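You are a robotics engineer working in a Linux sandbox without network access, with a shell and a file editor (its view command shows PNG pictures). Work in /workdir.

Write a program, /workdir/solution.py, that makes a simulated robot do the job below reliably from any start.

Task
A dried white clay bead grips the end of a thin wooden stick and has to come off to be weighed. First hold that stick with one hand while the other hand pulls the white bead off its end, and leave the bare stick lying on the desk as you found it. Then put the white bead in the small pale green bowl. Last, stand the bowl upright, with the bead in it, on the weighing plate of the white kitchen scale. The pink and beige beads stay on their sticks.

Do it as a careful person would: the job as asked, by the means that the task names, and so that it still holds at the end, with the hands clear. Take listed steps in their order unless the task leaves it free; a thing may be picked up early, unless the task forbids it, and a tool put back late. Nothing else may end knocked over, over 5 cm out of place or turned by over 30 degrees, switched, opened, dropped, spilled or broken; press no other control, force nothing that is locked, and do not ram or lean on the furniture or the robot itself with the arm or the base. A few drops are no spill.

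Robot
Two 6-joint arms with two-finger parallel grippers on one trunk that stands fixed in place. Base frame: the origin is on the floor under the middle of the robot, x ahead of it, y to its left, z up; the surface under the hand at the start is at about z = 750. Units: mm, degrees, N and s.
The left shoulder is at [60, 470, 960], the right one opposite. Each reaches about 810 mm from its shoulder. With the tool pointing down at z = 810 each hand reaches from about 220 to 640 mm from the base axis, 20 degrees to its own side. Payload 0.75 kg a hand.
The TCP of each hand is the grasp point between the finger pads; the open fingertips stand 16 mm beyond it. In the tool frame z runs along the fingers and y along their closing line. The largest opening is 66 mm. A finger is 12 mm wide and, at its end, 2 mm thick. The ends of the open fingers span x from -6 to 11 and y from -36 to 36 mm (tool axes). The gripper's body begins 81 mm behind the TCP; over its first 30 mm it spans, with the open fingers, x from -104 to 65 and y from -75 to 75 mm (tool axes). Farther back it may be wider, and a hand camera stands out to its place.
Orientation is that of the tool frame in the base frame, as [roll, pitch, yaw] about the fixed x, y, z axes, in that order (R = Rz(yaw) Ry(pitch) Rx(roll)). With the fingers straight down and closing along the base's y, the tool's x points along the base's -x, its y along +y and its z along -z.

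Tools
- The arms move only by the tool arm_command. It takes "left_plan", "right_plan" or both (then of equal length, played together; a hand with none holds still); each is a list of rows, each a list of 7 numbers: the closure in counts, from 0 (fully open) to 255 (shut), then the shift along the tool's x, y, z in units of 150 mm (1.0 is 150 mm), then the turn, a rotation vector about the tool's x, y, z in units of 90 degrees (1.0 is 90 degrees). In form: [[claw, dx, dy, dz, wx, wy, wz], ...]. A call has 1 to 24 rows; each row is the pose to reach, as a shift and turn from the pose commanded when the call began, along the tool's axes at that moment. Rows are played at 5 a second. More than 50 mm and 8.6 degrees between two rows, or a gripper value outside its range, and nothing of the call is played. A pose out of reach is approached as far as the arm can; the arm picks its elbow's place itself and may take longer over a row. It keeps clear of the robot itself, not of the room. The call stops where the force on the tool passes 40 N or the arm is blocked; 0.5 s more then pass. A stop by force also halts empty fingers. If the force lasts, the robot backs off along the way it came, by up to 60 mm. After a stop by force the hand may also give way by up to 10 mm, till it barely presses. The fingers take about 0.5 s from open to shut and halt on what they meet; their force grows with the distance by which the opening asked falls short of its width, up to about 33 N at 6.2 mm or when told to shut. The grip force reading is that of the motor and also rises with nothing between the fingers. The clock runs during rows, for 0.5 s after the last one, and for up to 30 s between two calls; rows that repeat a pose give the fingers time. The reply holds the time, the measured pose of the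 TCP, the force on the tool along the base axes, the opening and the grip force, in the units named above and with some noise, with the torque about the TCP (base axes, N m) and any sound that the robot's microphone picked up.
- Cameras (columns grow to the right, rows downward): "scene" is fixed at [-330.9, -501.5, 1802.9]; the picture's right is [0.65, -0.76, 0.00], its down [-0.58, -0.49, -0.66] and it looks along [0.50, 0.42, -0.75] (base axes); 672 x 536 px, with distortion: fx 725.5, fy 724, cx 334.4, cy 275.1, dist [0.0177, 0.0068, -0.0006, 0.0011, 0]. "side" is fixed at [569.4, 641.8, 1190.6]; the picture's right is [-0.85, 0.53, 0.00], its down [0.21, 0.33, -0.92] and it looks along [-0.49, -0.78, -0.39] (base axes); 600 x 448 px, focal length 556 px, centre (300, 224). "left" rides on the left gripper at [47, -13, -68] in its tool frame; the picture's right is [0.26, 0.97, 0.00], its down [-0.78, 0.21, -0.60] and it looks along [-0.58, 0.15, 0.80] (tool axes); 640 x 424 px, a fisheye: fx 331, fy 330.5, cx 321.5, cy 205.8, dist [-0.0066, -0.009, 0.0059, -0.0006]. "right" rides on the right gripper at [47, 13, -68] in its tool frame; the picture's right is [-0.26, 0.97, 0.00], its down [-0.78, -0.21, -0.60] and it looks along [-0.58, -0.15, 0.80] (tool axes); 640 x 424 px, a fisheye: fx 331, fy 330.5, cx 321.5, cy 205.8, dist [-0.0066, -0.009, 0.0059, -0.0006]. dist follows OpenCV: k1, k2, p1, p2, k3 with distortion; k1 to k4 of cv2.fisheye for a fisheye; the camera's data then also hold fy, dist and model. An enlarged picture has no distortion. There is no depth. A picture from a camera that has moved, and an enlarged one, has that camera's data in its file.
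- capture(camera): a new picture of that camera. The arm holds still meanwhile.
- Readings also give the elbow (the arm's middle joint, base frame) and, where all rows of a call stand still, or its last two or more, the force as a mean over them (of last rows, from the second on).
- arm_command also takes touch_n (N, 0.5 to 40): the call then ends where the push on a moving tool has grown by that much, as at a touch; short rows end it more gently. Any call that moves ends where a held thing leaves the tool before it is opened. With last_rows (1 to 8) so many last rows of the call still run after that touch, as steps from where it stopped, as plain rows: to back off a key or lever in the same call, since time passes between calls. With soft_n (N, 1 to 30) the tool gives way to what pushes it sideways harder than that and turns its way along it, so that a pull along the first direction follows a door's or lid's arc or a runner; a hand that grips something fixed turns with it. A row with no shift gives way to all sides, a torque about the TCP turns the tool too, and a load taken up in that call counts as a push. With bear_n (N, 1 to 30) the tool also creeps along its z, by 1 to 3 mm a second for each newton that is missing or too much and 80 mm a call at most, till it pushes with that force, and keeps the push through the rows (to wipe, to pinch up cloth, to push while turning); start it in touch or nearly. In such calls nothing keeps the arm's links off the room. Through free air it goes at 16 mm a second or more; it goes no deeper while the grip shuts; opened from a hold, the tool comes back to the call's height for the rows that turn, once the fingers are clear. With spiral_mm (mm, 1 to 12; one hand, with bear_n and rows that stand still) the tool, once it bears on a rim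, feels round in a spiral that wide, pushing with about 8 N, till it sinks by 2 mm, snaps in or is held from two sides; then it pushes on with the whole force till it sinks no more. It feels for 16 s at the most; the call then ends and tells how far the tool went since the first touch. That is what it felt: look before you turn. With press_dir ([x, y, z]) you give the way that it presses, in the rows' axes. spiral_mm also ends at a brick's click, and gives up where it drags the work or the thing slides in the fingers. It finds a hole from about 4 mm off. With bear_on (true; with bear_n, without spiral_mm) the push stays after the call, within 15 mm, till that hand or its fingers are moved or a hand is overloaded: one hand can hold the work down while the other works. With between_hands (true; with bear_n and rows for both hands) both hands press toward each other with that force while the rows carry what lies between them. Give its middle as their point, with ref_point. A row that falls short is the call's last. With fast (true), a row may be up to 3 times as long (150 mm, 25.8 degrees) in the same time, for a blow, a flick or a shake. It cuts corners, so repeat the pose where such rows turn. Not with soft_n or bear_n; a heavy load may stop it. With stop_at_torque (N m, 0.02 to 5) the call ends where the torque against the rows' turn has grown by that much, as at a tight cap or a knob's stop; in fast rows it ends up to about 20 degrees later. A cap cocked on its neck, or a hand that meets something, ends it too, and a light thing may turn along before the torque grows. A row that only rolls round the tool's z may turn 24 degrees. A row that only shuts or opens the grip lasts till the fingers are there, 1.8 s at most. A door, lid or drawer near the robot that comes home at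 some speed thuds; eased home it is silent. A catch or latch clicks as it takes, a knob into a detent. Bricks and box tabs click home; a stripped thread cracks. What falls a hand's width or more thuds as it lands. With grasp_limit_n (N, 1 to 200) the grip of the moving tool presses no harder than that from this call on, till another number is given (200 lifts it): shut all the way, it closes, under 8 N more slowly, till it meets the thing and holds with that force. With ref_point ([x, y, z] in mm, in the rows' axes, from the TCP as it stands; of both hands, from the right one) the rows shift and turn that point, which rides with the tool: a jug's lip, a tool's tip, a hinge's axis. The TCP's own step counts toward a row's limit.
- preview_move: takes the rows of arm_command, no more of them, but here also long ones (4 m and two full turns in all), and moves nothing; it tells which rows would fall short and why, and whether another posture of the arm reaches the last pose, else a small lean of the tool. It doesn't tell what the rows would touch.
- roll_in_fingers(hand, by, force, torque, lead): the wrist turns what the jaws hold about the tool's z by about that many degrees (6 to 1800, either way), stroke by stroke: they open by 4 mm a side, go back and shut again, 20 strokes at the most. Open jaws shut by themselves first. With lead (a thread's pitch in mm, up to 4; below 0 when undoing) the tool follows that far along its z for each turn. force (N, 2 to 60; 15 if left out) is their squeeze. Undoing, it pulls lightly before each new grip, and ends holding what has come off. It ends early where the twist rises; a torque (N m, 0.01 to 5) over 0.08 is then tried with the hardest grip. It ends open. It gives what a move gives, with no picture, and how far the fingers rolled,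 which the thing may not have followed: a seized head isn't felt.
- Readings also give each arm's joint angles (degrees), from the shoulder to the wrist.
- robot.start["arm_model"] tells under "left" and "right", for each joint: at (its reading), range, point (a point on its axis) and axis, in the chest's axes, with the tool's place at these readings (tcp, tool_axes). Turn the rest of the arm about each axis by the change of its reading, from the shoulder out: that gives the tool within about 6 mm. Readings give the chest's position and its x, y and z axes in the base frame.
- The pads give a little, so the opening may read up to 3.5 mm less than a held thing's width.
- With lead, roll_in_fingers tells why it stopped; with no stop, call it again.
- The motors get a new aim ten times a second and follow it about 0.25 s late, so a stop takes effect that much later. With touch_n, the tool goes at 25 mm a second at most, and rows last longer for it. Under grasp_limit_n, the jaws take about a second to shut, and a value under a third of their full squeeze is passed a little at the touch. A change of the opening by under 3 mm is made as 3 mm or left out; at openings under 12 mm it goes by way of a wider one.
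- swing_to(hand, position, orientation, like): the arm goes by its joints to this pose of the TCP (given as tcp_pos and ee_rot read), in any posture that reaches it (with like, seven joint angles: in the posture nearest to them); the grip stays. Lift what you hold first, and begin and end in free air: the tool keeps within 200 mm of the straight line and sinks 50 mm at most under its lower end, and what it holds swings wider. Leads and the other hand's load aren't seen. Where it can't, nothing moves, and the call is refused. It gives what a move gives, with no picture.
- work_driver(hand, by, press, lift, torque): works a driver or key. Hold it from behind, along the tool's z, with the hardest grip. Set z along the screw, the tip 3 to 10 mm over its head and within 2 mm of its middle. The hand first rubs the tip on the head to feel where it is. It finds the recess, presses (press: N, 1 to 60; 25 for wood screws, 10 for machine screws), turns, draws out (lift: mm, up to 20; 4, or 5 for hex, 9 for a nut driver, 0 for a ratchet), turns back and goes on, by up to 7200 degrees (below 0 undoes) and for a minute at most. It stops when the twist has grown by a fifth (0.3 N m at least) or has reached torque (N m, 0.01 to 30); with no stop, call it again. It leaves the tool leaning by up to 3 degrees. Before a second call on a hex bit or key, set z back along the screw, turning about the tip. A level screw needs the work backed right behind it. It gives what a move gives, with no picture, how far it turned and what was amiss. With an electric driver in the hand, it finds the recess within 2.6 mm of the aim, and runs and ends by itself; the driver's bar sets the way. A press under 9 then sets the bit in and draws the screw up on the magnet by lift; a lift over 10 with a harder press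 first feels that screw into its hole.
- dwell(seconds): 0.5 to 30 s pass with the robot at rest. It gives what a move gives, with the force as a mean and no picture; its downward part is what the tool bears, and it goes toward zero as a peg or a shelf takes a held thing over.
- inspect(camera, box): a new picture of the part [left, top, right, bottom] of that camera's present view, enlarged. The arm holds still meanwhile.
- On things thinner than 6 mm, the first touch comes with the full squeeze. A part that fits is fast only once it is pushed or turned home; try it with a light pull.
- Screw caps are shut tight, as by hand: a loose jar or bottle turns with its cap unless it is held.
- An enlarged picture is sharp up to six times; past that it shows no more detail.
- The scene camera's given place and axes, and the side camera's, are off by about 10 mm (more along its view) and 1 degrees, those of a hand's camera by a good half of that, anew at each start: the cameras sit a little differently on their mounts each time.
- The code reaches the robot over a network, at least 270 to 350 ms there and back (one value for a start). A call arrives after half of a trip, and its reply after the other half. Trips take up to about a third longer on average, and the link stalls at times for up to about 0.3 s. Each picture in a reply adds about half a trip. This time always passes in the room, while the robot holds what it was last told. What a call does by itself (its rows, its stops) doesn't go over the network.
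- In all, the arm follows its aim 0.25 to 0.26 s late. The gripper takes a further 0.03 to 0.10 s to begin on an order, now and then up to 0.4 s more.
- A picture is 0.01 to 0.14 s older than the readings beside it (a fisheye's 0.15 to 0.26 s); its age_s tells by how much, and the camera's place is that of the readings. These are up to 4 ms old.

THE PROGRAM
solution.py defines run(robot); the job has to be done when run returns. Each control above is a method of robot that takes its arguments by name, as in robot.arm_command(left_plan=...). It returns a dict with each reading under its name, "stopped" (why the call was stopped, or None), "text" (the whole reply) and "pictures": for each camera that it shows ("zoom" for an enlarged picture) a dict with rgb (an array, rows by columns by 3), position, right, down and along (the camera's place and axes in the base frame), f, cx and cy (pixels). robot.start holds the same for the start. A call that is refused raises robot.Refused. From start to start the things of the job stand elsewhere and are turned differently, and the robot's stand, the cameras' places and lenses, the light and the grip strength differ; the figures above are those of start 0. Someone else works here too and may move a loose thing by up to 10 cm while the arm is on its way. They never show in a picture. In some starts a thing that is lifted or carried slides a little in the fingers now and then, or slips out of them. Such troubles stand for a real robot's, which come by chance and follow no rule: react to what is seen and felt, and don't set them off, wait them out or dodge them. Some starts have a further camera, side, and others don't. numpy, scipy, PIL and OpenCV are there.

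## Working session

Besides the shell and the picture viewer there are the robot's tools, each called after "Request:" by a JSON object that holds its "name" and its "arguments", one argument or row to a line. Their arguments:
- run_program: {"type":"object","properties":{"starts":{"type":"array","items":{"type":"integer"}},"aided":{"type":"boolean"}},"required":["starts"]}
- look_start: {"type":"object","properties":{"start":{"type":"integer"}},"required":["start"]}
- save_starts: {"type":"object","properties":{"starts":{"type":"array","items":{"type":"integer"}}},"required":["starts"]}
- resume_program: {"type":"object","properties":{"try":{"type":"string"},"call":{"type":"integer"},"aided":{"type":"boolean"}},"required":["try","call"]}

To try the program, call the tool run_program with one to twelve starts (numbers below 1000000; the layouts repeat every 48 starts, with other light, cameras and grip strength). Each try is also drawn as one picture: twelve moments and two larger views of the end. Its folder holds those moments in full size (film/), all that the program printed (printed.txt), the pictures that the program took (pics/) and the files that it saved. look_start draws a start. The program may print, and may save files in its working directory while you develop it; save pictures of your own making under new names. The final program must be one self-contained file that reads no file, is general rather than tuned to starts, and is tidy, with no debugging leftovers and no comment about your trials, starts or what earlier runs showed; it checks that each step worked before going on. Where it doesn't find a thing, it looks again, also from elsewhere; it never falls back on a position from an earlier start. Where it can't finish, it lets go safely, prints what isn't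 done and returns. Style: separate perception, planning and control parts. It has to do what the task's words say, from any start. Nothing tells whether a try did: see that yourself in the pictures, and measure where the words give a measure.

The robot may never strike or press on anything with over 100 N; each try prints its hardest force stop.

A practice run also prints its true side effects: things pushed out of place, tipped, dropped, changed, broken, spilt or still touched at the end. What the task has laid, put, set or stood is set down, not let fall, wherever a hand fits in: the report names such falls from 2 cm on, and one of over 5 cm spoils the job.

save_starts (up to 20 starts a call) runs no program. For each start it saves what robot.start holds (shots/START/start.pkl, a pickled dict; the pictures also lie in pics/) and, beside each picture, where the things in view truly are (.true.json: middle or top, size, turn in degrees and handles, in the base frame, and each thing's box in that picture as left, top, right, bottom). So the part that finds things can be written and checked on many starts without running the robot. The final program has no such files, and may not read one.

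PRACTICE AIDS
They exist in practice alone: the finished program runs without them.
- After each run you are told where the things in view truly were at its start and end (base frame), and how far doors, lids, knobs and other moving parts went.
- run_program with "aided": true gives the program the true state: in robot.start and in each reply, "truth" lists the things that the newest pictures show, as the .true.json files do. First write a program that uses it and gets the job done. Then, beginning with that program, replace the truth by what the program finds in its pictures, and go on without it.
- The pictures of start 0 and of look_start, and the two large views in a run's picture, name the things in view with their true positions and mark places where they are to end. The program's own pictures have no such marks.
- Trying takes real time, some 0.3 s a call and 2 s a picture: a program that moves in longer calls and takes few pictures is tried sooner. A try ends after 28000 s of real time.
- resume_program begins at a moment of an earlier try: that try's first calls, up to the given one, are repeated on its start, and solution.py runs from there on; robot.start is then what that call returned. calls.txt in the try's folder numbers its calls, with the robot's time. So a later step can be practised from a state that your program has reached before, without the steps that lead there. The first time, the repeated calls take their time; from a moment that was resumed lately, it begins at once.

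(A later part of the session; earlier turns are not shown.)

```bash
cd /workdir; ls; wc -l src/*.py dev/*.py; cat mk.sh; cat src/a_head.py src/b_see.py
```

```text
dev
mk.sh
mont.py
pics
runs
shots
solution.py
src
src_v1
start0
summ.py
   85 src/a_head.py
  439 src/b_see.py
  212 src/c_plan.py
  162 src/d_control.py
  107 src/e_scout.py
  353 src/f_job.py
   10 dev/calls.py
   64 dev/debug.py
   84 dev/exp_base.py
   11 dev/lib.py
   46 dev/mkfault.py
   14 dev/mkreplay.py
   25 dev/replay.py
   17 dev/scan.py
    9 dev/show.py
   12 dev/t_coarse.py
   39 dev/t_fine.py
   19 dev/t_tint.py
    7 dev/tr.py
 1715 total
#!/bin/bash
# mk.sh [debug]
cd /workdir
if [ "$1" = debug ]; then cat src/*.py dev/debug.py $2 > solution.py; else cat src/*.py > solution.py; fi
python3 -c "import solution" && wc -l solution.py; date
"""Pull the white bead off its stick, put it in the bowl, stand the bowl on the scale.

The file has four parts: perception (pictures to places), planning (places to poses),
control (poses to arm commands) and the job itself. Units: mm, degrees, N; base frame.
"""
from collections import namedtuple

import cv2
import numpy as np
from scipy.optimize import least_squares
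from scipy.spatial.transform import Rotation

# The things of the job.
DESK_Z = 750.0
BEAD_RADIUS, BEAD_HALF_LENGTH = 10.5, 11.5
STICK_RADIUS, STICK_LENGTH = 2.0, 79.0
BOWL_RADIUS, BOWL_HEIGHT, BOWL_FLOOR = 41.5, 33.0, 7.0
BOWL_WALL, BOWL_FLARE = 3.0, 18.0
SCALE_LENGTH, SCALE_WIDTH, SCALE_HEIGHT, SCALE_CORNER = 160.0, 120.0, 18.0, 16.0
PLATE_OFFSET = 18.0

# The robot.
FULL_OPENING = 66.0
TIP_X, TIP_Z = 3.3, 16.0
PLATFORM_FRONT, PLATFORM_TOP = 178.0, 835.0
WORK_AREA = ((170.0, 600.0), (-480.0, 480.0))
DESK_MIDDLE = ((320.0, 600.0), (-480.0, 480.0))

UP = np.array([0.0, 0.0, 1.0])
Pose = namedtuple("Pose", "p R")
Sighting = namedtuple("Sighting", "p heading score normal", defaults=[UP])


class Setback(Exception):
    """A step did not work out; it may be tried again."""


def expect(condition, complaint):
    if not condition:
        raise Setback(complaint)


def unit(v):
    return v / np.linalg.norm(v, axis=-1, keepdims=True)


def level(angle):
    """The horizontal unit vector(s) at this azimuth."""
    a = np.radians(angle)
    return np.stack([np.cos(a), np.sin(a), np.zeros_like(a)], -1)


def azimuth(v):
    return float(np.degrees(np.arctan2(v[1], v[0])))


def wrap(angle):
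    return (angle + 180.0) % 360.0 - 180.0


def turn(vector):
    return Rotation.from_rotvec(vector, degrees=True).as_matrix()


def turn_vector(R):
    return Rotation.from_matrix(R).as_rotvec(degrees=True)


def turn_between(a, b):
    return Rotation.align_vectors([b], [a])[0].as_matrix()


def angle_between(a, b):
    return float(np.degrees(np.arccos(np.clip(unit(a) @ unit(b), -1, 1))))


def span(a, b):
    """Horizontal distance."""
    return float(np.hypot(a[0] - b[0], a[1] - b[1]))


def at_height(p, z):
    return np.array([p[0], p[1], z], float)


# ======================================================================================
# Perception
# ======================================================================================

# Colours as (blueness, greenness): log ratios of the channels, less those of the desk.
COLOURS = {"desk": (0.0, 0.0), "white": (0.125, 0.03), "glaze": (0.18, 0.12),
           "mat": (0.23, 0.08)}
DISPLAY_COLOUR = (0.11, 0.105)


class Camera:
    """The geometry of one picture."""

    def __init__(self, picture):
        self.position = np.array(picture["position"], float)
        axes = np.array([picture["right"], picture["down"], picture["along"]], float).T
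        self.axes = Rotation.from_matrix(axes).as_matrix()
        self.focal = np.array([picture["f"], picture.get("fy", picture["f"])], float)
        self.centre = np.array([picture["cx"], picture["cy"]], float)
        self.fisheye = picture.get("model") == "fisheye"
        self.dist = np.zeros(5)
        given = np.array(picture.get("dist", []), float)[:5]
        self.dist[:len(given)] = given

    def project(self, points):
        x, y, z = np.moveaxis((points - self.position) @ self.axes, -1, 0)
        k = self.dist
        if self.fisheye:
            r = np.hypot(x, y) + 1e-9
            angle = np.minimum(np.arctan2(r, z), 1.5)
            gain = angle * np.polyval([k[3], k[2], k[1], k[0], 1.0], angle ** 2) / r
            x, y = x * gain, y * gain
        else:
            x, y = np.clip([x, y] / np.maximum(z, 1e-3), -1.2, 1.2)
            r2 = x * x + y * y
            gain = np.polyval([k[4], k[1], k[0], 1.0], r2)
            x, y = (x * gain + 2 * k[2] * x * y + k[3] * (r2 + 2 * x * x),
                    y * gain + 2 * k[3] * x * y + k[2] * (r2 + 2 * y * y))
        return np.stack([x, y], -1) * self.focal + self.centre

    def along_ray(self, point, z):
        """The point at this height that the picture shows in the same place."""
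        return self.position + (point - self.position) * (
            (z - self.position[2]) / (point[2] - self.position[2]))


def sample(image, pixels):
    """The image's values at these pixels; zero outside it."""
    grid = pixels.astype(np.float32).reshape(len(pixels), -1, 2)
    return cv2.remap(image, grid, None, cv2.INTER_LINEAR).reshape(pixels.shape[:-1])


def log_colours(picture):
    """Each pixel's lightness, blueness and greenness."""
    log = np.log(cv2.GaussianBlur(picture["rgb"].astype(np.float32), (0, 0), 0.8) + 4)
    red, green, blue = np.moveaxis(log, -1, 0)
    return log.mean(2), blue - (red + green) / 2, green - red


def ground_colours(camera, channels, area):
    """The brighter ones among the colours that this part of the desk's plane shows."""
    pixels = camera.project(ground_grid(area, DESK_Z, 5.0))
    seen = sample(np.ones_like(channels[0]), pixels) > 0.99
    values = np.stack([sample(c, pixels)[seen] if seen.sum() > 200 else c[::4, ::4].ravel()
                       for c in channels], 1)
    return values[values[:, 0] > np.percentile(values[:, 0], 90) - 0.55]


def desk_tint(values):
    """The common one of these colours that is not another common one's white or mat."""
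    edges = np.arange(-0.805, 0.81, 0.01)
    counts = cv2.GaussianBlur(np.histogram2d(*values[:, 1:].T, edges)[0], (0, 0), 2)
    merit = counts.copy()
    for name in ("white", "glaze", "mat"):
        merit -= 6 * np.roll(counts, np.round(np.array(COLOURS[name]) * 100).astype(int), (0, 1))
    return edges[list(np.unravel_index(merit.argmax(), merit.shape))] + 0.005


def smooth(image):
    small = cv2.resize(image.astype(np.float32), None, fx=0.125, fy=0.125,
                       interpolation=cv2.INTER_AREA)
    return cv2.resize(cv2.GaussianBlur(small, (0, 0), 4), image.shape[::-1])


class View(Camera):
    """A picture, with each pixel's likeness (0 to 1) to the materials of the job.

    `clear` marks the pixels that nothing known hides, `lit` the bright ones among them.
    """

    def __init__(self, picture, tint, shift=np.zeros(3)):
        super().__init__(picture)
        self.position = self.position + shift
        channels = log_colours(picture)
        values, desk = ground_colours(self, channels, WORK_AREA), np.r_[0, tint]
        for _ in range(3):
            gap = np.linalg.norm(values[:, 1:] - desk[1:], axis=1)
            desk = np.median(values[gap <= max(0.05, gap.min())], 0)
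        light, blue, green = (c - float(d) for c, d in zip(channels, desk))
        bare = (light > -0.7) & (np.hypot(blue, green) < 0.06)
        weight = smooth(bare) + 0.05
        light, blue, green = (c - smooth(c * bare) / weight for c in (light, blue, green))

        def closeness(colour):
            return np.exp(-((blue - colour[0]) ** 2 + (1.5 * (green - colour[1])) ** 2) / 0.004)

        votes = {name: closeness(colour) for name, colour in COLOURS.items()}
        glare = np.clip((picture["rgb"].min(2).astype(np.float32) - 234) / 8, 0, 1)
        votes["white"] += 4 * glare
        total = sum(votes.values()) + 0.01
        self.maps = {name: vote / total for name, vote in votes.items()}
        self.maps["display"] = closeness(DISPLAY_COLOUR)
        self.maps["wood"] = np.clip((-blue - 0.06) / 0.16, 0, 1)
        self.lit = np.clip((light + 0.9) / 0.2, 0, 1)
        self.clear = np.ones_like(self.lit)

    def hide(self, points):
        """Leave out the part of the picture that a thing with these corners covers."""
        hull = cv2.convexHull(self.project(points).round().astype(np.int32))
        for mask in (self.lit, self.clear):
            cv2.fillConvexPoly(mask, hull, 0.0)

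    def evidence(self, name, points):
        """At each point: whether the material (or "not" it) shows, and whether one can tell."""
        pixels = self.project(points)
        shows = sample(self.maps[name.split()[-1]] * self.lit, pixels)
        if name.startswith("not "):
            seen = sample(self.clear, pixels)
            return seen - shows, seen
        return shows, sample(self.lit, pixels)


def ground_grid(area, z, step):
    x, y = np.meshgrid(*(np.arange(low, high, step) for low, high in area), indexing="ij")
    return np.stack([x, y, np.full_like(x, z)], -1)


def around(point, radius):
    return tuple((c - radius, c + radius) for c in point[:2])


def box_distance(u, v, length, width, corner):
    """Signed distance from a rectangle with rounded corners."""
    a, b = np.abs(u) - length / 2 + corner, np.abs(v) - width / 2 + corner
    return np.hypot(np.maximum(a, 0), np.maximum(b, 0)) + np.minimum(np.maximum(a, b), 0) - corner


def scale_distance(u, v):
    return box_distance(u + PLATE_OFFSET, v, SCALE_LENGTH, SCALE_WIDTH, SCALE_CORNER)


def ring(inner, outer):
    return lambda u, v: (np.hypot(u, v) >= inner) & (np.hypot(u, v) <= outer)


def strip(start, end, inner, outer):
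    return lambda u, v: (u >= start) & (u <= end) & (np.abs(v) >= inner) & (np.abs(v) <= outer)


# What a thing looks like from above: which material shows in which region (u along the
# thing's heading, v across) and how much that counts; then the height at which it is
# seen, the grid step, the pattern's radius and the headings to try.
Pattern = namedtuple("Pattern", "parts height step size headings")
BEAD = Pattern([("white", ring(0, 8), 1), ("not white", ring(16, 22), 1),
                ("not white", ring(17, 28), 1), ("not mat", ring(16, 22), 0.5)],
               BEAD_RADIUS, 1.5, 29, [0])
BEAD_ON_STICK = Pattern([("white", ring(0, 8), 1), ("not white", ring(16, 22), 1),
                         ("wood", strip(20, 65, 0, 1.6), 0.8), ("desk", strip(0, 65, 16, 22), 0.7),
                         ("not wood", strip(20, 65, 7, 12), 1)],
                        BEAD_RADIUS - 1, 1.5, 69, range(0, 360, 4))
BARE_STICK = Pattern([("wood", strip(-36, 36, 0, 1.6), 1), ("desk", strip(-36, 36, 7, 13), 1),
                      ("not wood", lambda u, v: strip(45, 55, 0, 2)(np.abs(u), v), 1)],
                     STICK_RADIUS, 1.5, 56, range(0, 180, 3))
BOWL = Pattern([("glaze", ring(0, 36), 1), ("not glaze", ring(48, 60), 1),
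                ("not mat", ring(48, 60), 0.7)], BOWL_HEIGHT, 3.0, 61, [0])
SCALE = Pattern([("white", lambda u, v: (scale_distance(u, v) < -6) & (u > -60), 1),
                 ("white", lambda u, v: (np.abs(scale_distance(u, v) + 9) < 5) & (u > -60), 1),
                 ("not white", lambda u, v: np.abs(scale_distance(u, v) - 13) < 7, 1),
                 ("desk", lambda u, v: np.abs(scale_distance(u, v) - 13) < 7, 0.6),
                 ("display", lambda u, v: strip(-90, -70, 0, 30)(u, v - 4), 0.7)],
                SCALE_HEIGHT, 4.0, 135, range(0, 360, 6))


def search(view, pattern, area, z):
    """The place and heading in the area, at this height, that fit the pattern best."""
    half = int(pattern.size / pattern.step) + 1
    margin = half * pattern.step
    grid = ground_grid([(low - margin, high + margin) for low, high in area], z, pattern.step)
    layers = [view.evidence(name, grid) for name, _, _ in pattern.parts]
    x, y = (np.indices((2 * half + 1,) * 2) - half) * pattern.step
    best = Sighting(grid[0, 0], 0.0, -1.0)
    for heading in pattern.headings:
        c, s, _ = level(heading)
        score = 1.0
        for layer, (_, region, weight) in zip(layers, pattern.parts):
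            mask = region(c * x + s * y, c * y - s * x).astype(np.float32)
            shows, seen = (cv2.matchTemplate(m, mask / mask.sum(), cv2.TM_CCORR) for m in layer)
            score = score * (1 - weight + weight * shows / np.maximum(0.4, 0.85 * seen + 0.15))
        i, j = np.unravel_index(score.argmax(), score.shape)
        if score[i, j] > best.score:
            best = Sighting(grid[i + half, j + half], float(heading), float(score[i, j]))
    return best


def trace_edges(inside, valid, pixels, normals, reach):
    """Along each outward normal: how far off the map falls most steeply, and if clearly."""
    width = 3
    steps = np.arange(-reach - width, reach + width + 1.0)
    lines = pixels[:, None] + steps[:, None] * normals[:, None]
    kernel = np.float32([[1] * width + [0] + [-1] * width]) / width
    fall = cv2.filter2D(sample(inside, lines), -1, kernel)
    fall *= cv2.erode(sample(valid, lines), np.ones((1, 2 * width + 1))) > 0.5
    fall, steps = fall[:, width:-width], steps[width:-width]
    peak = (fall * (1 - 0.3 * np.abs(steps) / reach)).argmax(1)
    weight = np.maximum(fall, 0) ** 2 * (np.abs(steps - steps[peak][:, None]) <= 2) + 1e-9
    return weight @ steps / weight.sum(1), fall[np.arange(len(peak)), peak] > 0.4


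def fit_outline(camera, inside, valid, outline, guess, spread, reaches):
    """Adjust a model till its outline lies on the edges of a map.

    outline(parameters) gives points of the outline, points a little further along it and
    points a little outside it. Returns the parameters and the part of the outline that
    was confirmed.
    """
    guess = np.array(guess, float)
    parameters, confirmed = guess, 0.0
    for reach in reaches:
        pixels, ahead, outside = (camera.project(p) for p in outline(parameters))
        normals = unit(ahead - pixels)[:, ::-1] * [1, -1]
        normals *= np.sign(((outside - pixels) * normals).sum(1))[:, None]
        offsets, clear = trace_edges(inside, valid, pixels, normals, reach)
        if clear.sum() < 6:
            return parameters, 0.0
        edges = pixels + offsets[:, None] * normals

        def misses(x):
            return ((camera.project(outline(x)[0]) - edges) * normals).sum(1)[clear]

        def residuals(x):
            miss = misses(x)
            return np.r_[miss / np.hypot(1, miss / tolerance) ** 0.8, (x - guess) / spread]

        tolerance = max(1.0, reach / 5)
        parameters = least_squares(residuals, parameters).x
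        confirmed = float((np.abs(misses(parameters)) < 2).sum() / len(clear))
    return parameters, confirmed


def circle(centre, normal, radius, count=72):
    a = unit(np.cross(normal, [0.6, 0.8, 0.0] if abs(normal[2]) > 0.5 else UP))
    c, s, _ = level(np.linspace(0, 360, count, endpoint=False)).T
    out = np.outer(c, a) + np.outer(s, np.cross(normal, a))
    points = centre + radius * out
    return points, points + 0.01 * radius * np.cross(normal, out), points + 0.05 * radius * out


def pixels_across(view, point, size):
    return max(4, int(size * view.focal[0] / np.linalg.norm(point - view.position)))


def measure_bead(view, guess, axis=None):
    """The bead's centre from its outline; its apparent size gives the distance."""
    if axis is None:
        shape = np.eye(3) * (2 * BEAD_RADIUS + BEAD_HALF_LENGTH) / 3
    else:
        shape = np.eye(3) * BEAD_RADIUS + np.outer(axis, axis) * (BEAD_HALF_LENGTH - BEAD_RADIUS)

    def outline(centre):
        eye = np.linalg.solve(shape, view.position - centre)
        far = eye @ eye
        return [centre + p @ shape for p in circle(eye / far, unit(eye), np.sqrt(1 - 1 / far))]

    reach = pixels_across(view, guess, 5)
    centre, confirmed = fit_outline(view, view.maps["white"], view.lit, outline, guess, 15.0,
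                                    [reach, reach, 4, 3])
    return Sighting(centre, 0.0, confirmed)


def stick_axis(heading, with_bead):
    """The direction of a stick on the desk, from its blunt end to its point."""
    return unit(level(heading) - UP * with_bead * (BEAD_RADIUS - STICK_RADIUS) / STICK_LENGTH)


def measure_stick(view, sighting, with_bead):
    """Centre the sighted line on the wood."""
    reach = np.arange(18, 66, 2.0) if with_bead else np.arange(-32, 33, 2.0)
    across = np.arange(-6, 6.1, 0.25)
    side = level(sighting.heading + 90)
    line = sighting.p + np.outer(reach, stick_axis(sighting.heading, with_bead))
    wood, seen = view.evidence("wood", line[:, None] + across[:, None] * side)
    offsets = wood ** 2 @ across / ((wood ** 2).sum(1) + 1e-6)
    near = np.abs(across - offsets[:, None]) < 3
    good = (wood.max(1) > 0.5) & ((near * (1 - seen)).max(1) < 0.5)
    if good.sum() < 6:
        return sighting._replace(score=0.0)
    slope, shift = np.polyfit(reach[good], offsets[good], 1)
    return Sighting(sighting.p + shift * side, sighting.heading + np.degrees(np.arctan(slope)),
                    sighting.score)


def measure_bowl(view, guess):
    """The centre and the normal of the bowl's rim."""
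    def outline(x):
        return circle(x[:3], unit(np.array([x[3], x[4], 1.0])), BOWL_RADIUS, 90)

    reach = pixels_across(view, guess, 10)
    glaze = (view.maps["glaze"] + 0.6 * view.maps["mat"] + 0.4 * view.maps["white"]) * view.lit
    x, confirmed = fit_outline(view, glaze, view.clear, outline, np.r_[guess, 0, 0],
                               np.array([15, 15, 10, 0.04, 0.04]), [reach, reach // 2 + 2, 5, 3])
    return Sighting(x[:3], 0.0, confirmed, unit(np.array([x[3], x[4], 1.0])))


def measure_scale(view, sighting):
    """The middle of the weighing plate, from the scale's outline."""
    out = level(np.linspace(0, 360, 120, endpoint=False))
    radii = np.arange(40, 110, 0.1)
    gaps = box_distance(out[:, :1] * radii, out[:, 1:2] * radii,
                        SCALE_LENGTH, SCALE_WIDTH, SCALE_CORNER)
    rim = out * radii[np.abs(gaps).argmin(1)][:, None] - [PLATE_OFFSET, 0, 0]

    def outline(x):
        R = turn([x[4], x[5], 0]) @ turn(x[3] * UP)
        along = np.roll(rim, -1, 0) - np.roll(rim, 1, 0)
        return [x[:3] + p @ R.T for p in (rim, rim + 0.1 * along, rim + out)]

    reach = pixels_across(view, sighting.p, 12)
    x, confirmed = fit_outline(view, view.maps["white"], view.lit, outline,
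                               np.r_[sighting.p, sighting.heading, 0, 0],
                               np.array([15, 15, 8, 6, 2.5, 2.5]), [reach, reach // 2 + 2, 5, 3])
    return Sighting(x[:3], x[3], confirmed)


def refine_bead(view, rough):
    bead = measure_bead(view, rough.p)
    return bead._replace(p=view.along_ray(bead.p, max(bead.p[2], DESK_Z + BEAD_RADIUS)))


def refine_threaded_stick(view, rough):
    bead = measure_bead(view, rough.p, stick_axis(rough.heading, True))
    return measure_stick(view, bead._replace(heading=rough.heading), True)


# A thing is seen where its pattern scores `fit` and its measured outline scores `outline`.
Thing = namedtuple("Thing", "name pattern fit outline refine")
THREADED_STICK = Thing("stick with the white bead", BEAD_ON_STICK, 0.4, 0.4,
                       refine_threaded_stick)
STICK = Thing("bare stick", BARE_STICK, 0.45, 0.45,
              lambda view, rough: measure_stick(view, rough, False))
WHITE_BEAD = Thing("white bead", BEAD, 0.5, 0.5, refine_bead)
GREEN_BOWL = Thing("bowl", BOWL, 0.3, 0.25, lambda view, rough: measure_bowl(view, rough.p))
WHITE_SCALE = Thing("scale", SCALE, 0.35, 0.35, measure_scale)


def sight(view, thing, point, radius):
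    """The thing's measured place near this point and at about its height, or None."""
    rough = search(view, thing.pattern, around(point, radius), point[2])
    if rough.score < thing.fit:
        return None
    fine = thing.refine(view, rough)
    leeway = 15 + 0.13 * np.linalg.norm(rough.p - view.position)
    return fine if fine.score >= thing.outline and abs(fine.p[2] - rough.p[2]) < leeway else None


def known_scale(scale):
    """Once its heading is known, the scale is recognised even where its display is not seen."""
    return WHITE_SCALE._replace(
        pattern=SCALE._replace(parts=SCALE.parts[:-1], headings=[scale.heading]))


def off_scale(scale, points):
    """How far these points are outside the scale's outline, seen from above."""
    u, v, _ = np.moveaxis((points - scale.p) @ turn(scale.heading * UP), -1, 0)
    return scale_distance(u, v)


def vacated(view, scale):
    """What part of the place where the scale was sighted now shows the desk."""
    grid = ground_grid(around(scale.p, 120), scale.p[2], 4.0)
    return float((view.evidence("desk", grid[off_scale(scale, grid) < -4])[0] > 0.7).mean())


def bare_desk(view, point, radius):
    """What part of the disc round this point of the desk is seen to be bare."""
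    disc = ground_grid(around(point, radius), DESK_Z, 3.0).reshape(-1, 3)
    shows, _ = view.evidence("desk", disc[np.hypot(*(disc - point)[:, :2].T) < radius])
    return float((shows > 0.5).mean())


def finger_hulls(opening):
    """For each finger, points in the tool frame that enclose its front part."""
    tip = np.array([[x, y, TIP_Z + 1] for x in (-3, 10) for y in (-1, 4)])
    root = np.array([[x, y, -45] for x in (-25, 23) for y in (-1, 32)])
    points = np.vstack(np.linspace(tip, root, 8)) + [0, opening / 2, 0]
    return [points * [1, side, 1] for side in (-1, 1)]


def ball_hull(centre, radius):
    return np.vstack([circle(centre, normal, radius, 16)[0] for normal in np.eye(3)])


def bowl_hull(rim):
    return np.vstack([circle(rim - depth * UP, UP, radius, 24)[0]
                      for depth, radius in ((0, BOWL_RADIUS + 5), (BOWL_HEIGHT, BOWL_RADIUS - 8))])


def finger_outline(opening):
    """Points along both fingertips' silhouettes, in the tool frame, as for fit_outline."""
    corners = np.array([[12.4, 10.8, -4.0], [8.3, 2.3, TIP_Z], [8.3, 0.0, TIP_Z],
                        [-1.4, 0.0, TIP_Z], [-8.4, 1.8, -4.0]])
    middle = np.array([3.0, 3.0, 0.0])
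    points, ahead = [], []
    for a, b in ((0, 1), (2, 3), (3, 4)):
        for t in np.linspace(0.1, 0.9, 10):
            points.append(corners[a] + t * (corners[b] - corners[a]))
            ahead.append(points[-1] + 0.05 * (corners[b] - corners[a]))
    points = np.array(points)
    return [np.vstack([(p + [0, opening / 2, 0]) * [1, side, 1] for side in (-1, 1)])
            for p in (points, np.array(ahead), points + 0.8 * unit(points - middle))]


def locate_camera(picture, tool, opening):
    """How far a hand's camera sits from its stated place (tool axes), judged by the fingers."""
    camera = Camera(picture)
    grey = cv2.GaussianBlur(picture["rgb"].astype(np.float32).mean(2), (0, 0), 0.8)
    dark = np.clip(1.6 - 2.0 * grey / np.percentile(grey, 85), 0, 1).astype(np.float32)
    model = finger_outline(opening)

    def outline(shift):
        return [tool.p + (p - shift) @ tool.R.T for p in model]

    shifts = (np.indices((25,) * 3).reshape(3, -1, 1).transpose(1, 2, 0) - 12) * 1.5
    points, _, outside = outline(shifts)
    contrast = (sample(dark, camera.project(points - 2 * (outside - points)))
                - sample(dark, camera.project(points + 2 * (outside - points)))).mean(1)
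    return fit_outline(camera, dark, np.ones_like(dark), outline, shifts[contrast.argmax(), 0],
                       5.0, [8, 4, 3])[0]
```

```bash
cd /workdir; cat src/c_plan.py src/d_control.py
```

```text
# ======================================================================================
# Planning
# ======================================================================================

SHOULDERS = {"left": np.array([60.0, 470.0, 960.0]), "right": np.array([60.0, -470.0, 960.0])}
OTHER = {"left": "right", "right": "left"}
UPPER_ARM, FOREARM, HAND = 305.8, 300.0, 199.7
# Joints: waist, upper arm's dip, elbow's bend, forearm's roll, wrist's pitch, hand's spin.
JOINT_LOW = np.array([-110.0, -150.0, 34.0, -165.0, 15.0, -168.0])
JOINT_HIGH = np.array([110.0, -12.0, 150.0, 165.0, 120.0, 168.0])
# Outer corners of the gripper's body, and its camera's place, in the tool frame.
BODY = np.array([[x, side * y, z] for side in (-1, 1) for x, y, z in (
    (-104, 25, -96), (-111, 25, -117), (-35, 75, -81), (35, 75, -81), (65, 30, -60))], float)
CAMERA_X, CAMERA_Z = 47.0, -68.0
# Where in the fingers each thing is held.
FINGERTIPS = np.array([TIP_X, 0.0, TIP_Z])
BEAD_SEAT = np.array([TIP_X, 0.0, 3.5])
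STICK_SEAT = np.array([TIP_X, 0.0, 10.0])
RIM_SEAT = np.array([TIP_X, 0.0, -1.0])
LEANS = range(0, 41, 5)
# Things are carried low, so that a slip does little harm; empty hands travel higher.
BEAD_CARRY_Z, CARRY_GAP, TRAVEL_Z = 811.0, 19.0, 835.0
# How far from its shoulder a hand takes the bowl, and how far it does so with ease.
BOWL_REACH, EASY_REACH = 650.0, 620.0


def forearm_axes(waist, dip):
    return turn(waist * UP) @ turn([0.0, 90.0 + dip, 0.0])


def pose_of(hand, joints):
    waist, dip, bend = joints[:3]
    forearm = forearm_axes(waist, dip + bend)
    R = forearm @ Rotation.from_euler("ZYZ", joints[3:], degrees=True).as_matrix()
    return Pose(SHOULDERS[hand] + UPPER_ARM * forearm_axes(waist, dip)[:, 2]
                + FOREARM * forearm[:, 2] + HAND * R[:, 2], R)


def joints_of(hand, pose):
    wrist = pose.p - HAND * pose.R[:, 2] - SHOULDERS[hand]
    bend = np.arccos(np.clip((wrist @ wrist - UPPER_ARM ** 2 - FOREARM ** 2)
                             / (2 * UPPER_ARM * FOREARM), -1, 1))
    dip = -np.arctan2(wrist[2], np.hypot(*wrist[:2])) \
        - np.arctan2(FOREARM * np.sin(bend), UPPER_ARM + FOREARM * np.cos(bend))
    waist, dip, bend = azimuth(wrist), np.degrees(dip), np.degrees(bend)
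    rest = Rotation.from_matrix(forearm_axes(waist, dip + bend).T @ pose.R)
    return np.r_[waist, dip, bend, rest.as_euler("ZYZ", degrees=True)]


def to_tool(pose, point):
    return (point - pose.p) @ pose.R


def to_base(pose, point):
    return pose.p + point @ pose.R.T


def pointing_down(camera_side):
    """Tool axes with the fingers straight down and the camera toward this azimuth."""
    return turn(camera_side * UP) @ np.diag([1.0, -1.0, -1.0])


def leaned(R, toward, angle):
    """The axes tipped so that the wrist goes toward this azimuth."""
    return turn(np.cross(UP, level(toward)) * angle) @ R


def placed(R, tool_point, point):
    """The pose with these axes that brings a point of the tool to a point of the room."""
    return Pose(point - R @ tool_point, R)


def shifted(pose, shift):
    return Pose(pose.p + shift, pose.R)


def backed(pose, distance):
    return shifted(pose, -distance * pose.R[:, 2])


def homeward(hand, point):
    return azimuth(SHOULDERS[hand] - point)


def strain(hand, pose):
    """Zero for an easy pose, more near a joint's end or the robot's platform, else infinite."""
    joints = joints_of(hand, pose)
    slack = np.minimum(joints - JOINT_LOW, JOINT_HIGH - joints)
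    body = to_base(pose, BODY)
    room = np.maximum(body[:, 0] - PLATFORM_FRONT, body[:, 2] - PLATFORM_TOP).min()
    if slack.min() < 0 or room < 6:
        return np.inf
    return np.maximum(12 - slack, 0).sum() + max(22 - room, 0)


def easiest(hand, options, present):
    """Of (pose, drawback) pairs the pose with the least drawback, strain and wrist travel."""
    wrist = joints_of(hand, present)[3:]
    costs = [drawback + strain(hand, pose) + np.abs(joints_of(hand, pose)[3:] - wrist).sum() / 25
             for pose, drawback in options]
    expect(np.isfinite(min(costs)), "out of reach")
    return options[int(np.argmin(costs))][0]


def rest_pose(hand):
    point = np.array([310.0, 0.72 * SHOULDERS[hand][1], 930.0])
    return Pose(point, pointing_down(homeward(hand, point)))


def viewpoint(hand, R, point, depth, present, slant=0.25):
    """A pose with about these axes whose camera sees the point from this far beyond the TCP.

    With the usual slant the point shows above the fingertips, with more between them.
    """
    seat = np.array([CAMERA_X - slant * (depth - CAMERA_Z), 0.0, depth])
    return easiest(hand, [(placed(leaned(turn(yaw * UP) @ R, homeward(hand, point), lean),
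                                  seat, point), 2 * lean + 2 * abs(yaw))
                          for lean in LEANS for yaw in (0, -10, 10)], present)


def stick_grasp(hand, middle, heading, present):
    """Fingertips on the desk astride the stick's middle, the camera over its blunt end."""
    return easiest(hand, [(placed(leaned(pointing_down(heading + 180 + yaw),
                                         homeward(hand, middle), lean), FINGERTIPS, middle),
                           lean + 3 * abs(yaw))
                          for lean in range(0, 31, 3) for yaw in (0, -7, 7, -14, 14)], present)


def bead_grasp(hand, centre, present, neighbour=None):
    """The bead between the fingers, which close across the way to a neighbour if it has one."""
    home = homeward(hand, centre)
    options = []
    for yaw in range(-150, 151, 15):
        crowding = 0 if neighbour is None else 20 * abs(
            level(home + yaw + 90) @ unit(neighbour - centre))
        options += [(placed(leaned(pointing_down(home + yaw), home, lean), BEAD_SEAT, centre),
                     lean + crowding) for lean in LEANS]
    return easiest(hand, options, present)


def waiting_pose(hand, present):
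    """With the bead, out of the other hand's way."""
    return bead_grasp(hand, np.array([present.p[0], 0.45 * SHOULDERS[hand][1], BEAD_CARRY_Z]),
                      present)


def meeting_point(stick):
    """Where the bead is pulled off: over the place that the stick leaves free."""
    return np.clip(stick - [0, 35, 0], [340, -50, BEAD_CARRY_Z + 2], [450, 40, BEAD_CARRY_Z + 2])


def holding_pose(bead_in_hand, bead):
    """The left hand offers the bead to the right one, the stick sloping up toward it."""
    return placed(leaned(pointing_down(-90), 90, 30), bead_in_hand, bead)


def pulling_pose(bead):
    return placed(leaned(pointing_down(90), -90, 40), BEAD_SEAT, bead)


def rim_grasps(rim, normal):
    """Poses that pinch the bowl's wall, the fingers along its flare."""
    tilt = turn_between(UP, normal)
    return [placed(tilt @ leaned(pointing_down(side + flip), side, BOWL_FLARE), RIM_SEAT,
                   rim + (BOWL_RADIUS - BOWL_WALL / 2) * tilt @ level(side))
            for side in range(0, 360, 10) for flip in (-90, 90)]


def rim_grasp(hand, bowl, present):
    return easiest(hand, [(pose, strain(hand, backed(pose, 45)))
                          for pose in rim_grasps(bowl.p, bowl.normal)], present)


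def bowl_placing(hand, R, rim_in_hand, rim, present):
    """The pose, with these axes turned about the vertical, that brings the held rim there."""
    poses = [placed(turn(yaw * UP) @ R, rim_in_hand, rim) for yaw in range(-180, 180, 10)]
    return easiest(hand, [(pose, strain(hand, backed(pose, 45))) for pose in poses], present)


def stretch(hand, *points):
    return max(span(point, SHOULDERS[hand]) for point in points)


def handiest(*points):
    return min(SHOULDERS, key=lambda hand: stretch(hand, *points))


def relay_spots(bowl, obstacles):
    """Points of the desk where one hand can leave the bowl for the other, the nearest first."""
    spots = ground_grid(((255, 441), (-140, 141)), DESK_Z, 10.0).reshape(-1, 3)
    return sorted((spot for spot in spots
                   if max(stretch(hand, spot) for hand in SHOULDERS) < EASY_REACH
                   and all(span(spot, point) > BOWL_RADIUS + 28 for point in obstacles)),
                  key=lambda spot: span(spot, bowl))


def path(hand, start, goal, shares):
    """Poses on a straight line, turning the way that the joints can follow."""
    first, last = joints_of(hand, start), joints_of(hand, goal)
    twist = turn_vector(goal.R @ start.R.T)
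    direct = np.linalg.norm(twist) < 45 and np.abs(last - first).max() < 120
    return [Pose(start.p + t * (goal.p - start.p), turn(t * twist) @ start.R if direct
                 else pose_of(hand, first + t * (last - first)).R) for t in shares]


def path_length(hand, start, goal):
    """In mm, with a degree counted as five."""
    poses = path(hand, start, goal, np.linspace(0, 1, 7))
    return sum(max(np.linalg.norm(b.p - a.p), 5 * np.linalg.norm(turn_vector(b.R @ a.R.T)))
               for a, b in zip(poses, poses[1:]))


# ======================================================================================
# Control
# ======================================================================================

# How far friction leaves each joint behind its command.
JOINT_LAG = np.array([0.1, 0.9, 0.4, 0.15, 0.25, 0.15])
ROW_SHIFT, ROW_TURN, MOST_ROWS = 49.0, 8.4, 24
BRISK, CAREFUL, GENTLE = 35.0, 20.0, 8.0
# Shut fingers that stay this far apart hold something, or hold the bead.
THIN, THICK = 0.6, 12.0


class Arm:
    """One arm: its readings, the pose that it is meant to have and the one it was told."""

    def __init__(self, hand, start):
        self.hand = hand
        self.claw = 0.0
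        self.read(start)
        self.forget_command()

    def read(self, reply):
        self.pose = Pose(np.array(reply[self.hand + "_tcp_pos"], float), Rotation.from_euler(
            "xyz", reply[self.hand + "_ee_rot"], degrees=True).as_matrix())
        self.opening = reply[self.hand + "_gripper_width"]

    def forget_command(self):
        self.aim = self.command = self.pose
        self.sense = np.zeros(6)

    def grips(self, least):
        """Whether the fingers were told to shut and something keeps them this far apart."""
        return self.claw == 255 and self.opening > least

    def commands_for(self, start, poses):
        """Commands that lead each joint by its lag, in the sense in which it is to turn."""
        before, commands = joints_of(self.hand, start), []
        for pose in poses:
            joints = joints_of(self.hand, pose)
            moves = np.abs(joints - before) > 0.04
            self.sense = np.where(moves, np.sign(joints - before), self.sense)
            before = np.where(moves, joints, before)
            commands.append(pose_of(self.hand, joints + JOINT_LAG * self.sense))
        self.aim = poses[-1]
        return commands

    def absorb_error(self):
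        """After a free move, count what is left of the error as an offset of the commands."""
        error = joints_of(self.hand, self.pose) - joints_of(self.hand, self.aim)
        self.command = pose_of(self.hand, joints_of(self.hand, self.command) + 0.7 * error)

    def rows_for(self, commands):
        R = self.command.R
        return [[float(x) for x in (self.claw, *to_tool(self.command, pose.p) / 150,
                                    *turn_vector(R.T @ pose.R) / 90)] for pose in commands]


class Motion:
    """Moves the arms and works the grippers."""

    def __init__(self, robot):
        self.robot = robot
        self.arms = {hand: Arm(hand, robot.start) for hand in SHOULDERS}

    def move(self, goals, step=BRISK, within=None, touching=False):
        """Take each hand to its goal; with `within`, correct till it is that near."""
        for _ in range(4):
            starts = {hand: self.arms[hand].aim if touching else self.arms[hand].pose
                      for hand in goals}
            length = max(path_length(hand, starts[hand], goals[hand]) for hand in goals)
            count = int(1.2 * length / step) + 2
            shares = 1 - (1 - np.arange(1, count + 1) / count) ** 1.5
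            self.play({hand: self.arms[hand].commands_for(
                starts[hand], path(hand, starts[hand], goal, shares))
                for hand, goal in goals.items()})
            for hand in () if touching else goals:
                self.arms[hand].absorb_error()
            if within is None or all(np.linalg.norm(self.arms[hand].pose.p - goal.p) < within
                                     for hand, goal in goals.items()):
                return

    def rise(self, hand, height, step=BRISK):
        """Go straight up to this height, if the hand is below it."""
        pose = self.arms[hand].pose
        if pose.p[2] < height - 8:
            self.move({hand: Pose(at_height(pose.p, height), pose.R)}, step)

    def touch_down(self, hand, pose, beyond=18.0):
        """Sink to the pose and on, till something holds the hand up; then stop pressing."""
        arm = self.arms[hand]
        for depth in np.arange(2.0, beyond, 3.0):
            self.move({hand: shifted(pose, -depth * UP)}, GENTLE, touching=True)
            if arm.pose.p[2] - arm.aim.p[2] > 2.8:
                arm.aim, arm.sense = arm.pose, np.zeros(6)
                self.play({hand: [shifted(arm.pose, -1.0 * UP)]})
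                return
        raise Setback("nothing was felt under the hand")

    def grip(self, hand, opening):
        arm, claw = self.arms[hand], 255 * (1 - opening / FULL_OPENING)
        if claw != arm.claw or opening and abs(arm.opening - opening) > 4:
            arm.claw = claw
            self.play({hand: [arm.command] * 3})

    def play(self, commands):
        """Send the commands, split into rows and calls of the sizes that are allowed."""
        fine = {hand: [] for hand in commands}
        before = [self.arms[hand].command for hand in commands]
        for poses in zip(*commands.values()):
            twists = [turn_vector(b.R @ a.R.T) for a, b in zip(before, poses)]
            count = 1 + int(max(*(np.linalg.norm(twists, axis=1) / ROW_TURN),
                                *(np.linalg.norm(b.p - a.p) / ROW_SHIFT
                                  for a, b in zip(before, poses))))
            for hand, a, b, twist in zip(commands, before, poses, twists):
                fine[hand] += [Pose(a.p + t * (b.p - a.p), turn(t * twist) @ a.R)
                               for t in np.arange(1, count + 1) / count]
            before = poses
        for first in range(0, len(fine[hand]), MOST_ROWS):
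            self.send({hand: poses[first:first + MOST_ROWS] for hand, poses in fine.items()})

    def send(self, commands):
        try:
            reply = self.robot.arm_command(**{hand + "_plan": self.arms[hand].rows_for(poses)
                                              for hand, poses in commands.items()})
        except self.robot.Refused as refusal:
            raise Setback("a move was refused (%s)" % refusal)
        for hand, arm in self.arms.items():
            arm.read(reply)
            if hand in commands and reply["stopped"]:
                arm.forget_command()
            elif hand in commands:
                arm.command = commands[hand][-1]
        expect(not reply["stopped"], reply["stopped"])


class Cameras:
    """Takes pictures; those of the hands' cameras are placed by the fingers they show."""

    def __init__(self, robot, arms):
        self.robot, self.arms = robot, arms
        pictures = robot.start["pictures"]
        self.fixed = [name for name in ("scene", "side") if name in pictures]
        self.colours = {name: [] for name in (*self.fixed, *arms)}
        self.shifts = {hand: locate_camera(pictures[hand], arm.pose, arm.opening)
                       for hand, arm in arms.items()}

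    def view(self, name):
        picture = self.robot.capture(camera=name)["pictures"][name]
        self.colours[name].append(
            ground_colours(Camera(picture), log_colours(picture), DESK_MIDDLE))
        tint = desk_tint(np.vstack(self.colours[name]))
        if name in self.fixed:
            return View(picture, tint)
        arm = self.arms[name]
        view = View(picture, tint, arm.pose.R @ self.shifts[name])
        for finger in finger_hulls(arm.opening):
            view.hide(to_base(arm.pose, finger))
        if arm.grips(THICK):
            view.hide(ball_hull(to_base(arm.pose, BEAD_SEAT), BEAD_RADIUS + 4))
        return view
```

```bash
cd /workdir; cat src/e_scout.py
```

```text
class Scout:
    """Moves the hands' cameras to find things, and remembers where they were seen."""

    def __init__(self, motion, cameras):
        self.motion, self.arms, self.cameras = motion, motion.arms, cameras
        self.seen = {}
        self.view = self.scale_mark = None

    def note(self, thing, point):
        """Remember a place where the thing ought to be."""
        self.seen[thing.name] = Sighting(point, 0.0, 0.0)

    def place_of(self, thing):
        return self.seen[thing.name].p

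    def look(self, hand, thing, point, radius):
        self.view = self.cameras.view(hand)
        if thing.name == WHITE_SCALE.name:
            self.view.hide(bowl_hull(self.place_of(GREEN_BOWL)))
        sighting = sight(self.view, thing, point, radius)
        if sighting:
            self.seen[thing.name] = sighting
        return sighting

    def leads(self, thing):
        """Places to look: where the thing was, what the fixed cameras suggest, all over."""
        z = DESK_Z + thing.pattern.height
        if thing.name in self.seen:
            yield np.minimum(self.place_of(thing), [np.inf, np.inf, z + SCALE_HEIGHT])
        for camera in self.cameras.fixed:
            rough = search(self.cameras.view(camera), thing.pattern, WORK_AREA, z)
            if rough.score > 0.1:
                yield rough.p
        yield from ground_grid(((280, 480), (-320, 321)), z, 160.0).swapaxes(0, 1).reshape(-1, 3)

    def overlook(self, hand, point, depth=165.0):
        """Take the hand's camera to where it sees the surroundings of this point."""
        arm = self.arms[hand]
        depth, slant = (110.0, 0.25) if arm.grips(THICK) else (depth, 0.47)
        pose = viewpoint(hand, pointing_down(homeward(hand, point)), point, depth, arm.pose, slant)
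        self.make_room(hand)
        self.lift(hand)
        if not arm.grips(THIN):
            self.motion.grip(hand, FULL_OPENING)
        self.motion.move({hand: pose})

    def find(self, thing, hand=None):
        """Look for the thing with this hand's camera, or with the nearer one."""
        for point in self.leads(thing):
            looker = hand or handiest(point)
            if stretch(looker, point) < 800:
                self.overlook(looker, point)
                sighting = self.look(looker, thing, point, 120)
                if sighting:
                    return sighting
        raise Setback("the %s is not to be seen" % thing.name)

    def close_in(self, hand, thing, sighting, axes_for, depths):
        """Look from nearer and nearer, while the thing stays put; None if it is lost to sight."""
        stage = 0
        for _ in range(len(depths) + 6):
            self.motion.move({hand: viewpoint(hand, axes_for(sighting), sighting.p,
                                              depths[stage], self.arms[hand].pose)})
            latest = self.look(hand, thing, sighting.p, 35 + depths[stage] / 2)
            if not latest:
                return None
            change, sighting = span(latest.p, sighting.p), latest
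            if change < 3 + depths[stage] / 10:
                stage += 1
            elif change > 15:
                stage = 0
            if stage == len(depths):
                return sighting
        raise Setback("the %s does not stay in one place" % thing.name)

    def approach(self, hand, thing, axes_for, depths):
        """Close in on the thing where it was last seen, or else where it is found anew."""
        self.make_room(hand)
        self.lift(hand)
        sighting = (self.close_in(hand, thing, self.seen[thing.name], axes_for, depths)
                    or self.close_in(hand, thing, self.find(thing, hand), axes_for, depths))
        expect(sighting, "the %s went out of sight" % thing.name)
        return sighting

    def find_scale(self):
        """Find the scale with the left hand's camera, and mark its place in the scene camera."""
        scale = self.find(WHITE_SCALE, "left")
        self.scale_mark = sight(self.cameras.view("scene"), known_scale(scale), scale.p, 80)
        self.overlook("left", scale.p, 75.0)
        return self.look("left", known_scale(scale), scale.p, 40) or scale

    def scale_stayed(self):
        return not self.scale_mark or vacated(self.cameras.view("scene"), self.scale_mark) < 0.06

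    def lift(self, hand):
        self.motion.rise(hand, BEAD_CARRY_Z + 3 if self.arms[hand].grips(THICK) else TRAVEL_Z)

    def make_room(self, hand):
        """Take the other hand to its own side."""
        other = OTHER[hand]
        arm = self.arms[other]
        goal = waiting_pose(other, arm.pose) if arm.grips(THICK) else rest_pose(other)
        if span(arm.pose.p, goal.p) > 20:
            self.lift(other)
            self.motion.move({other: goal})
```

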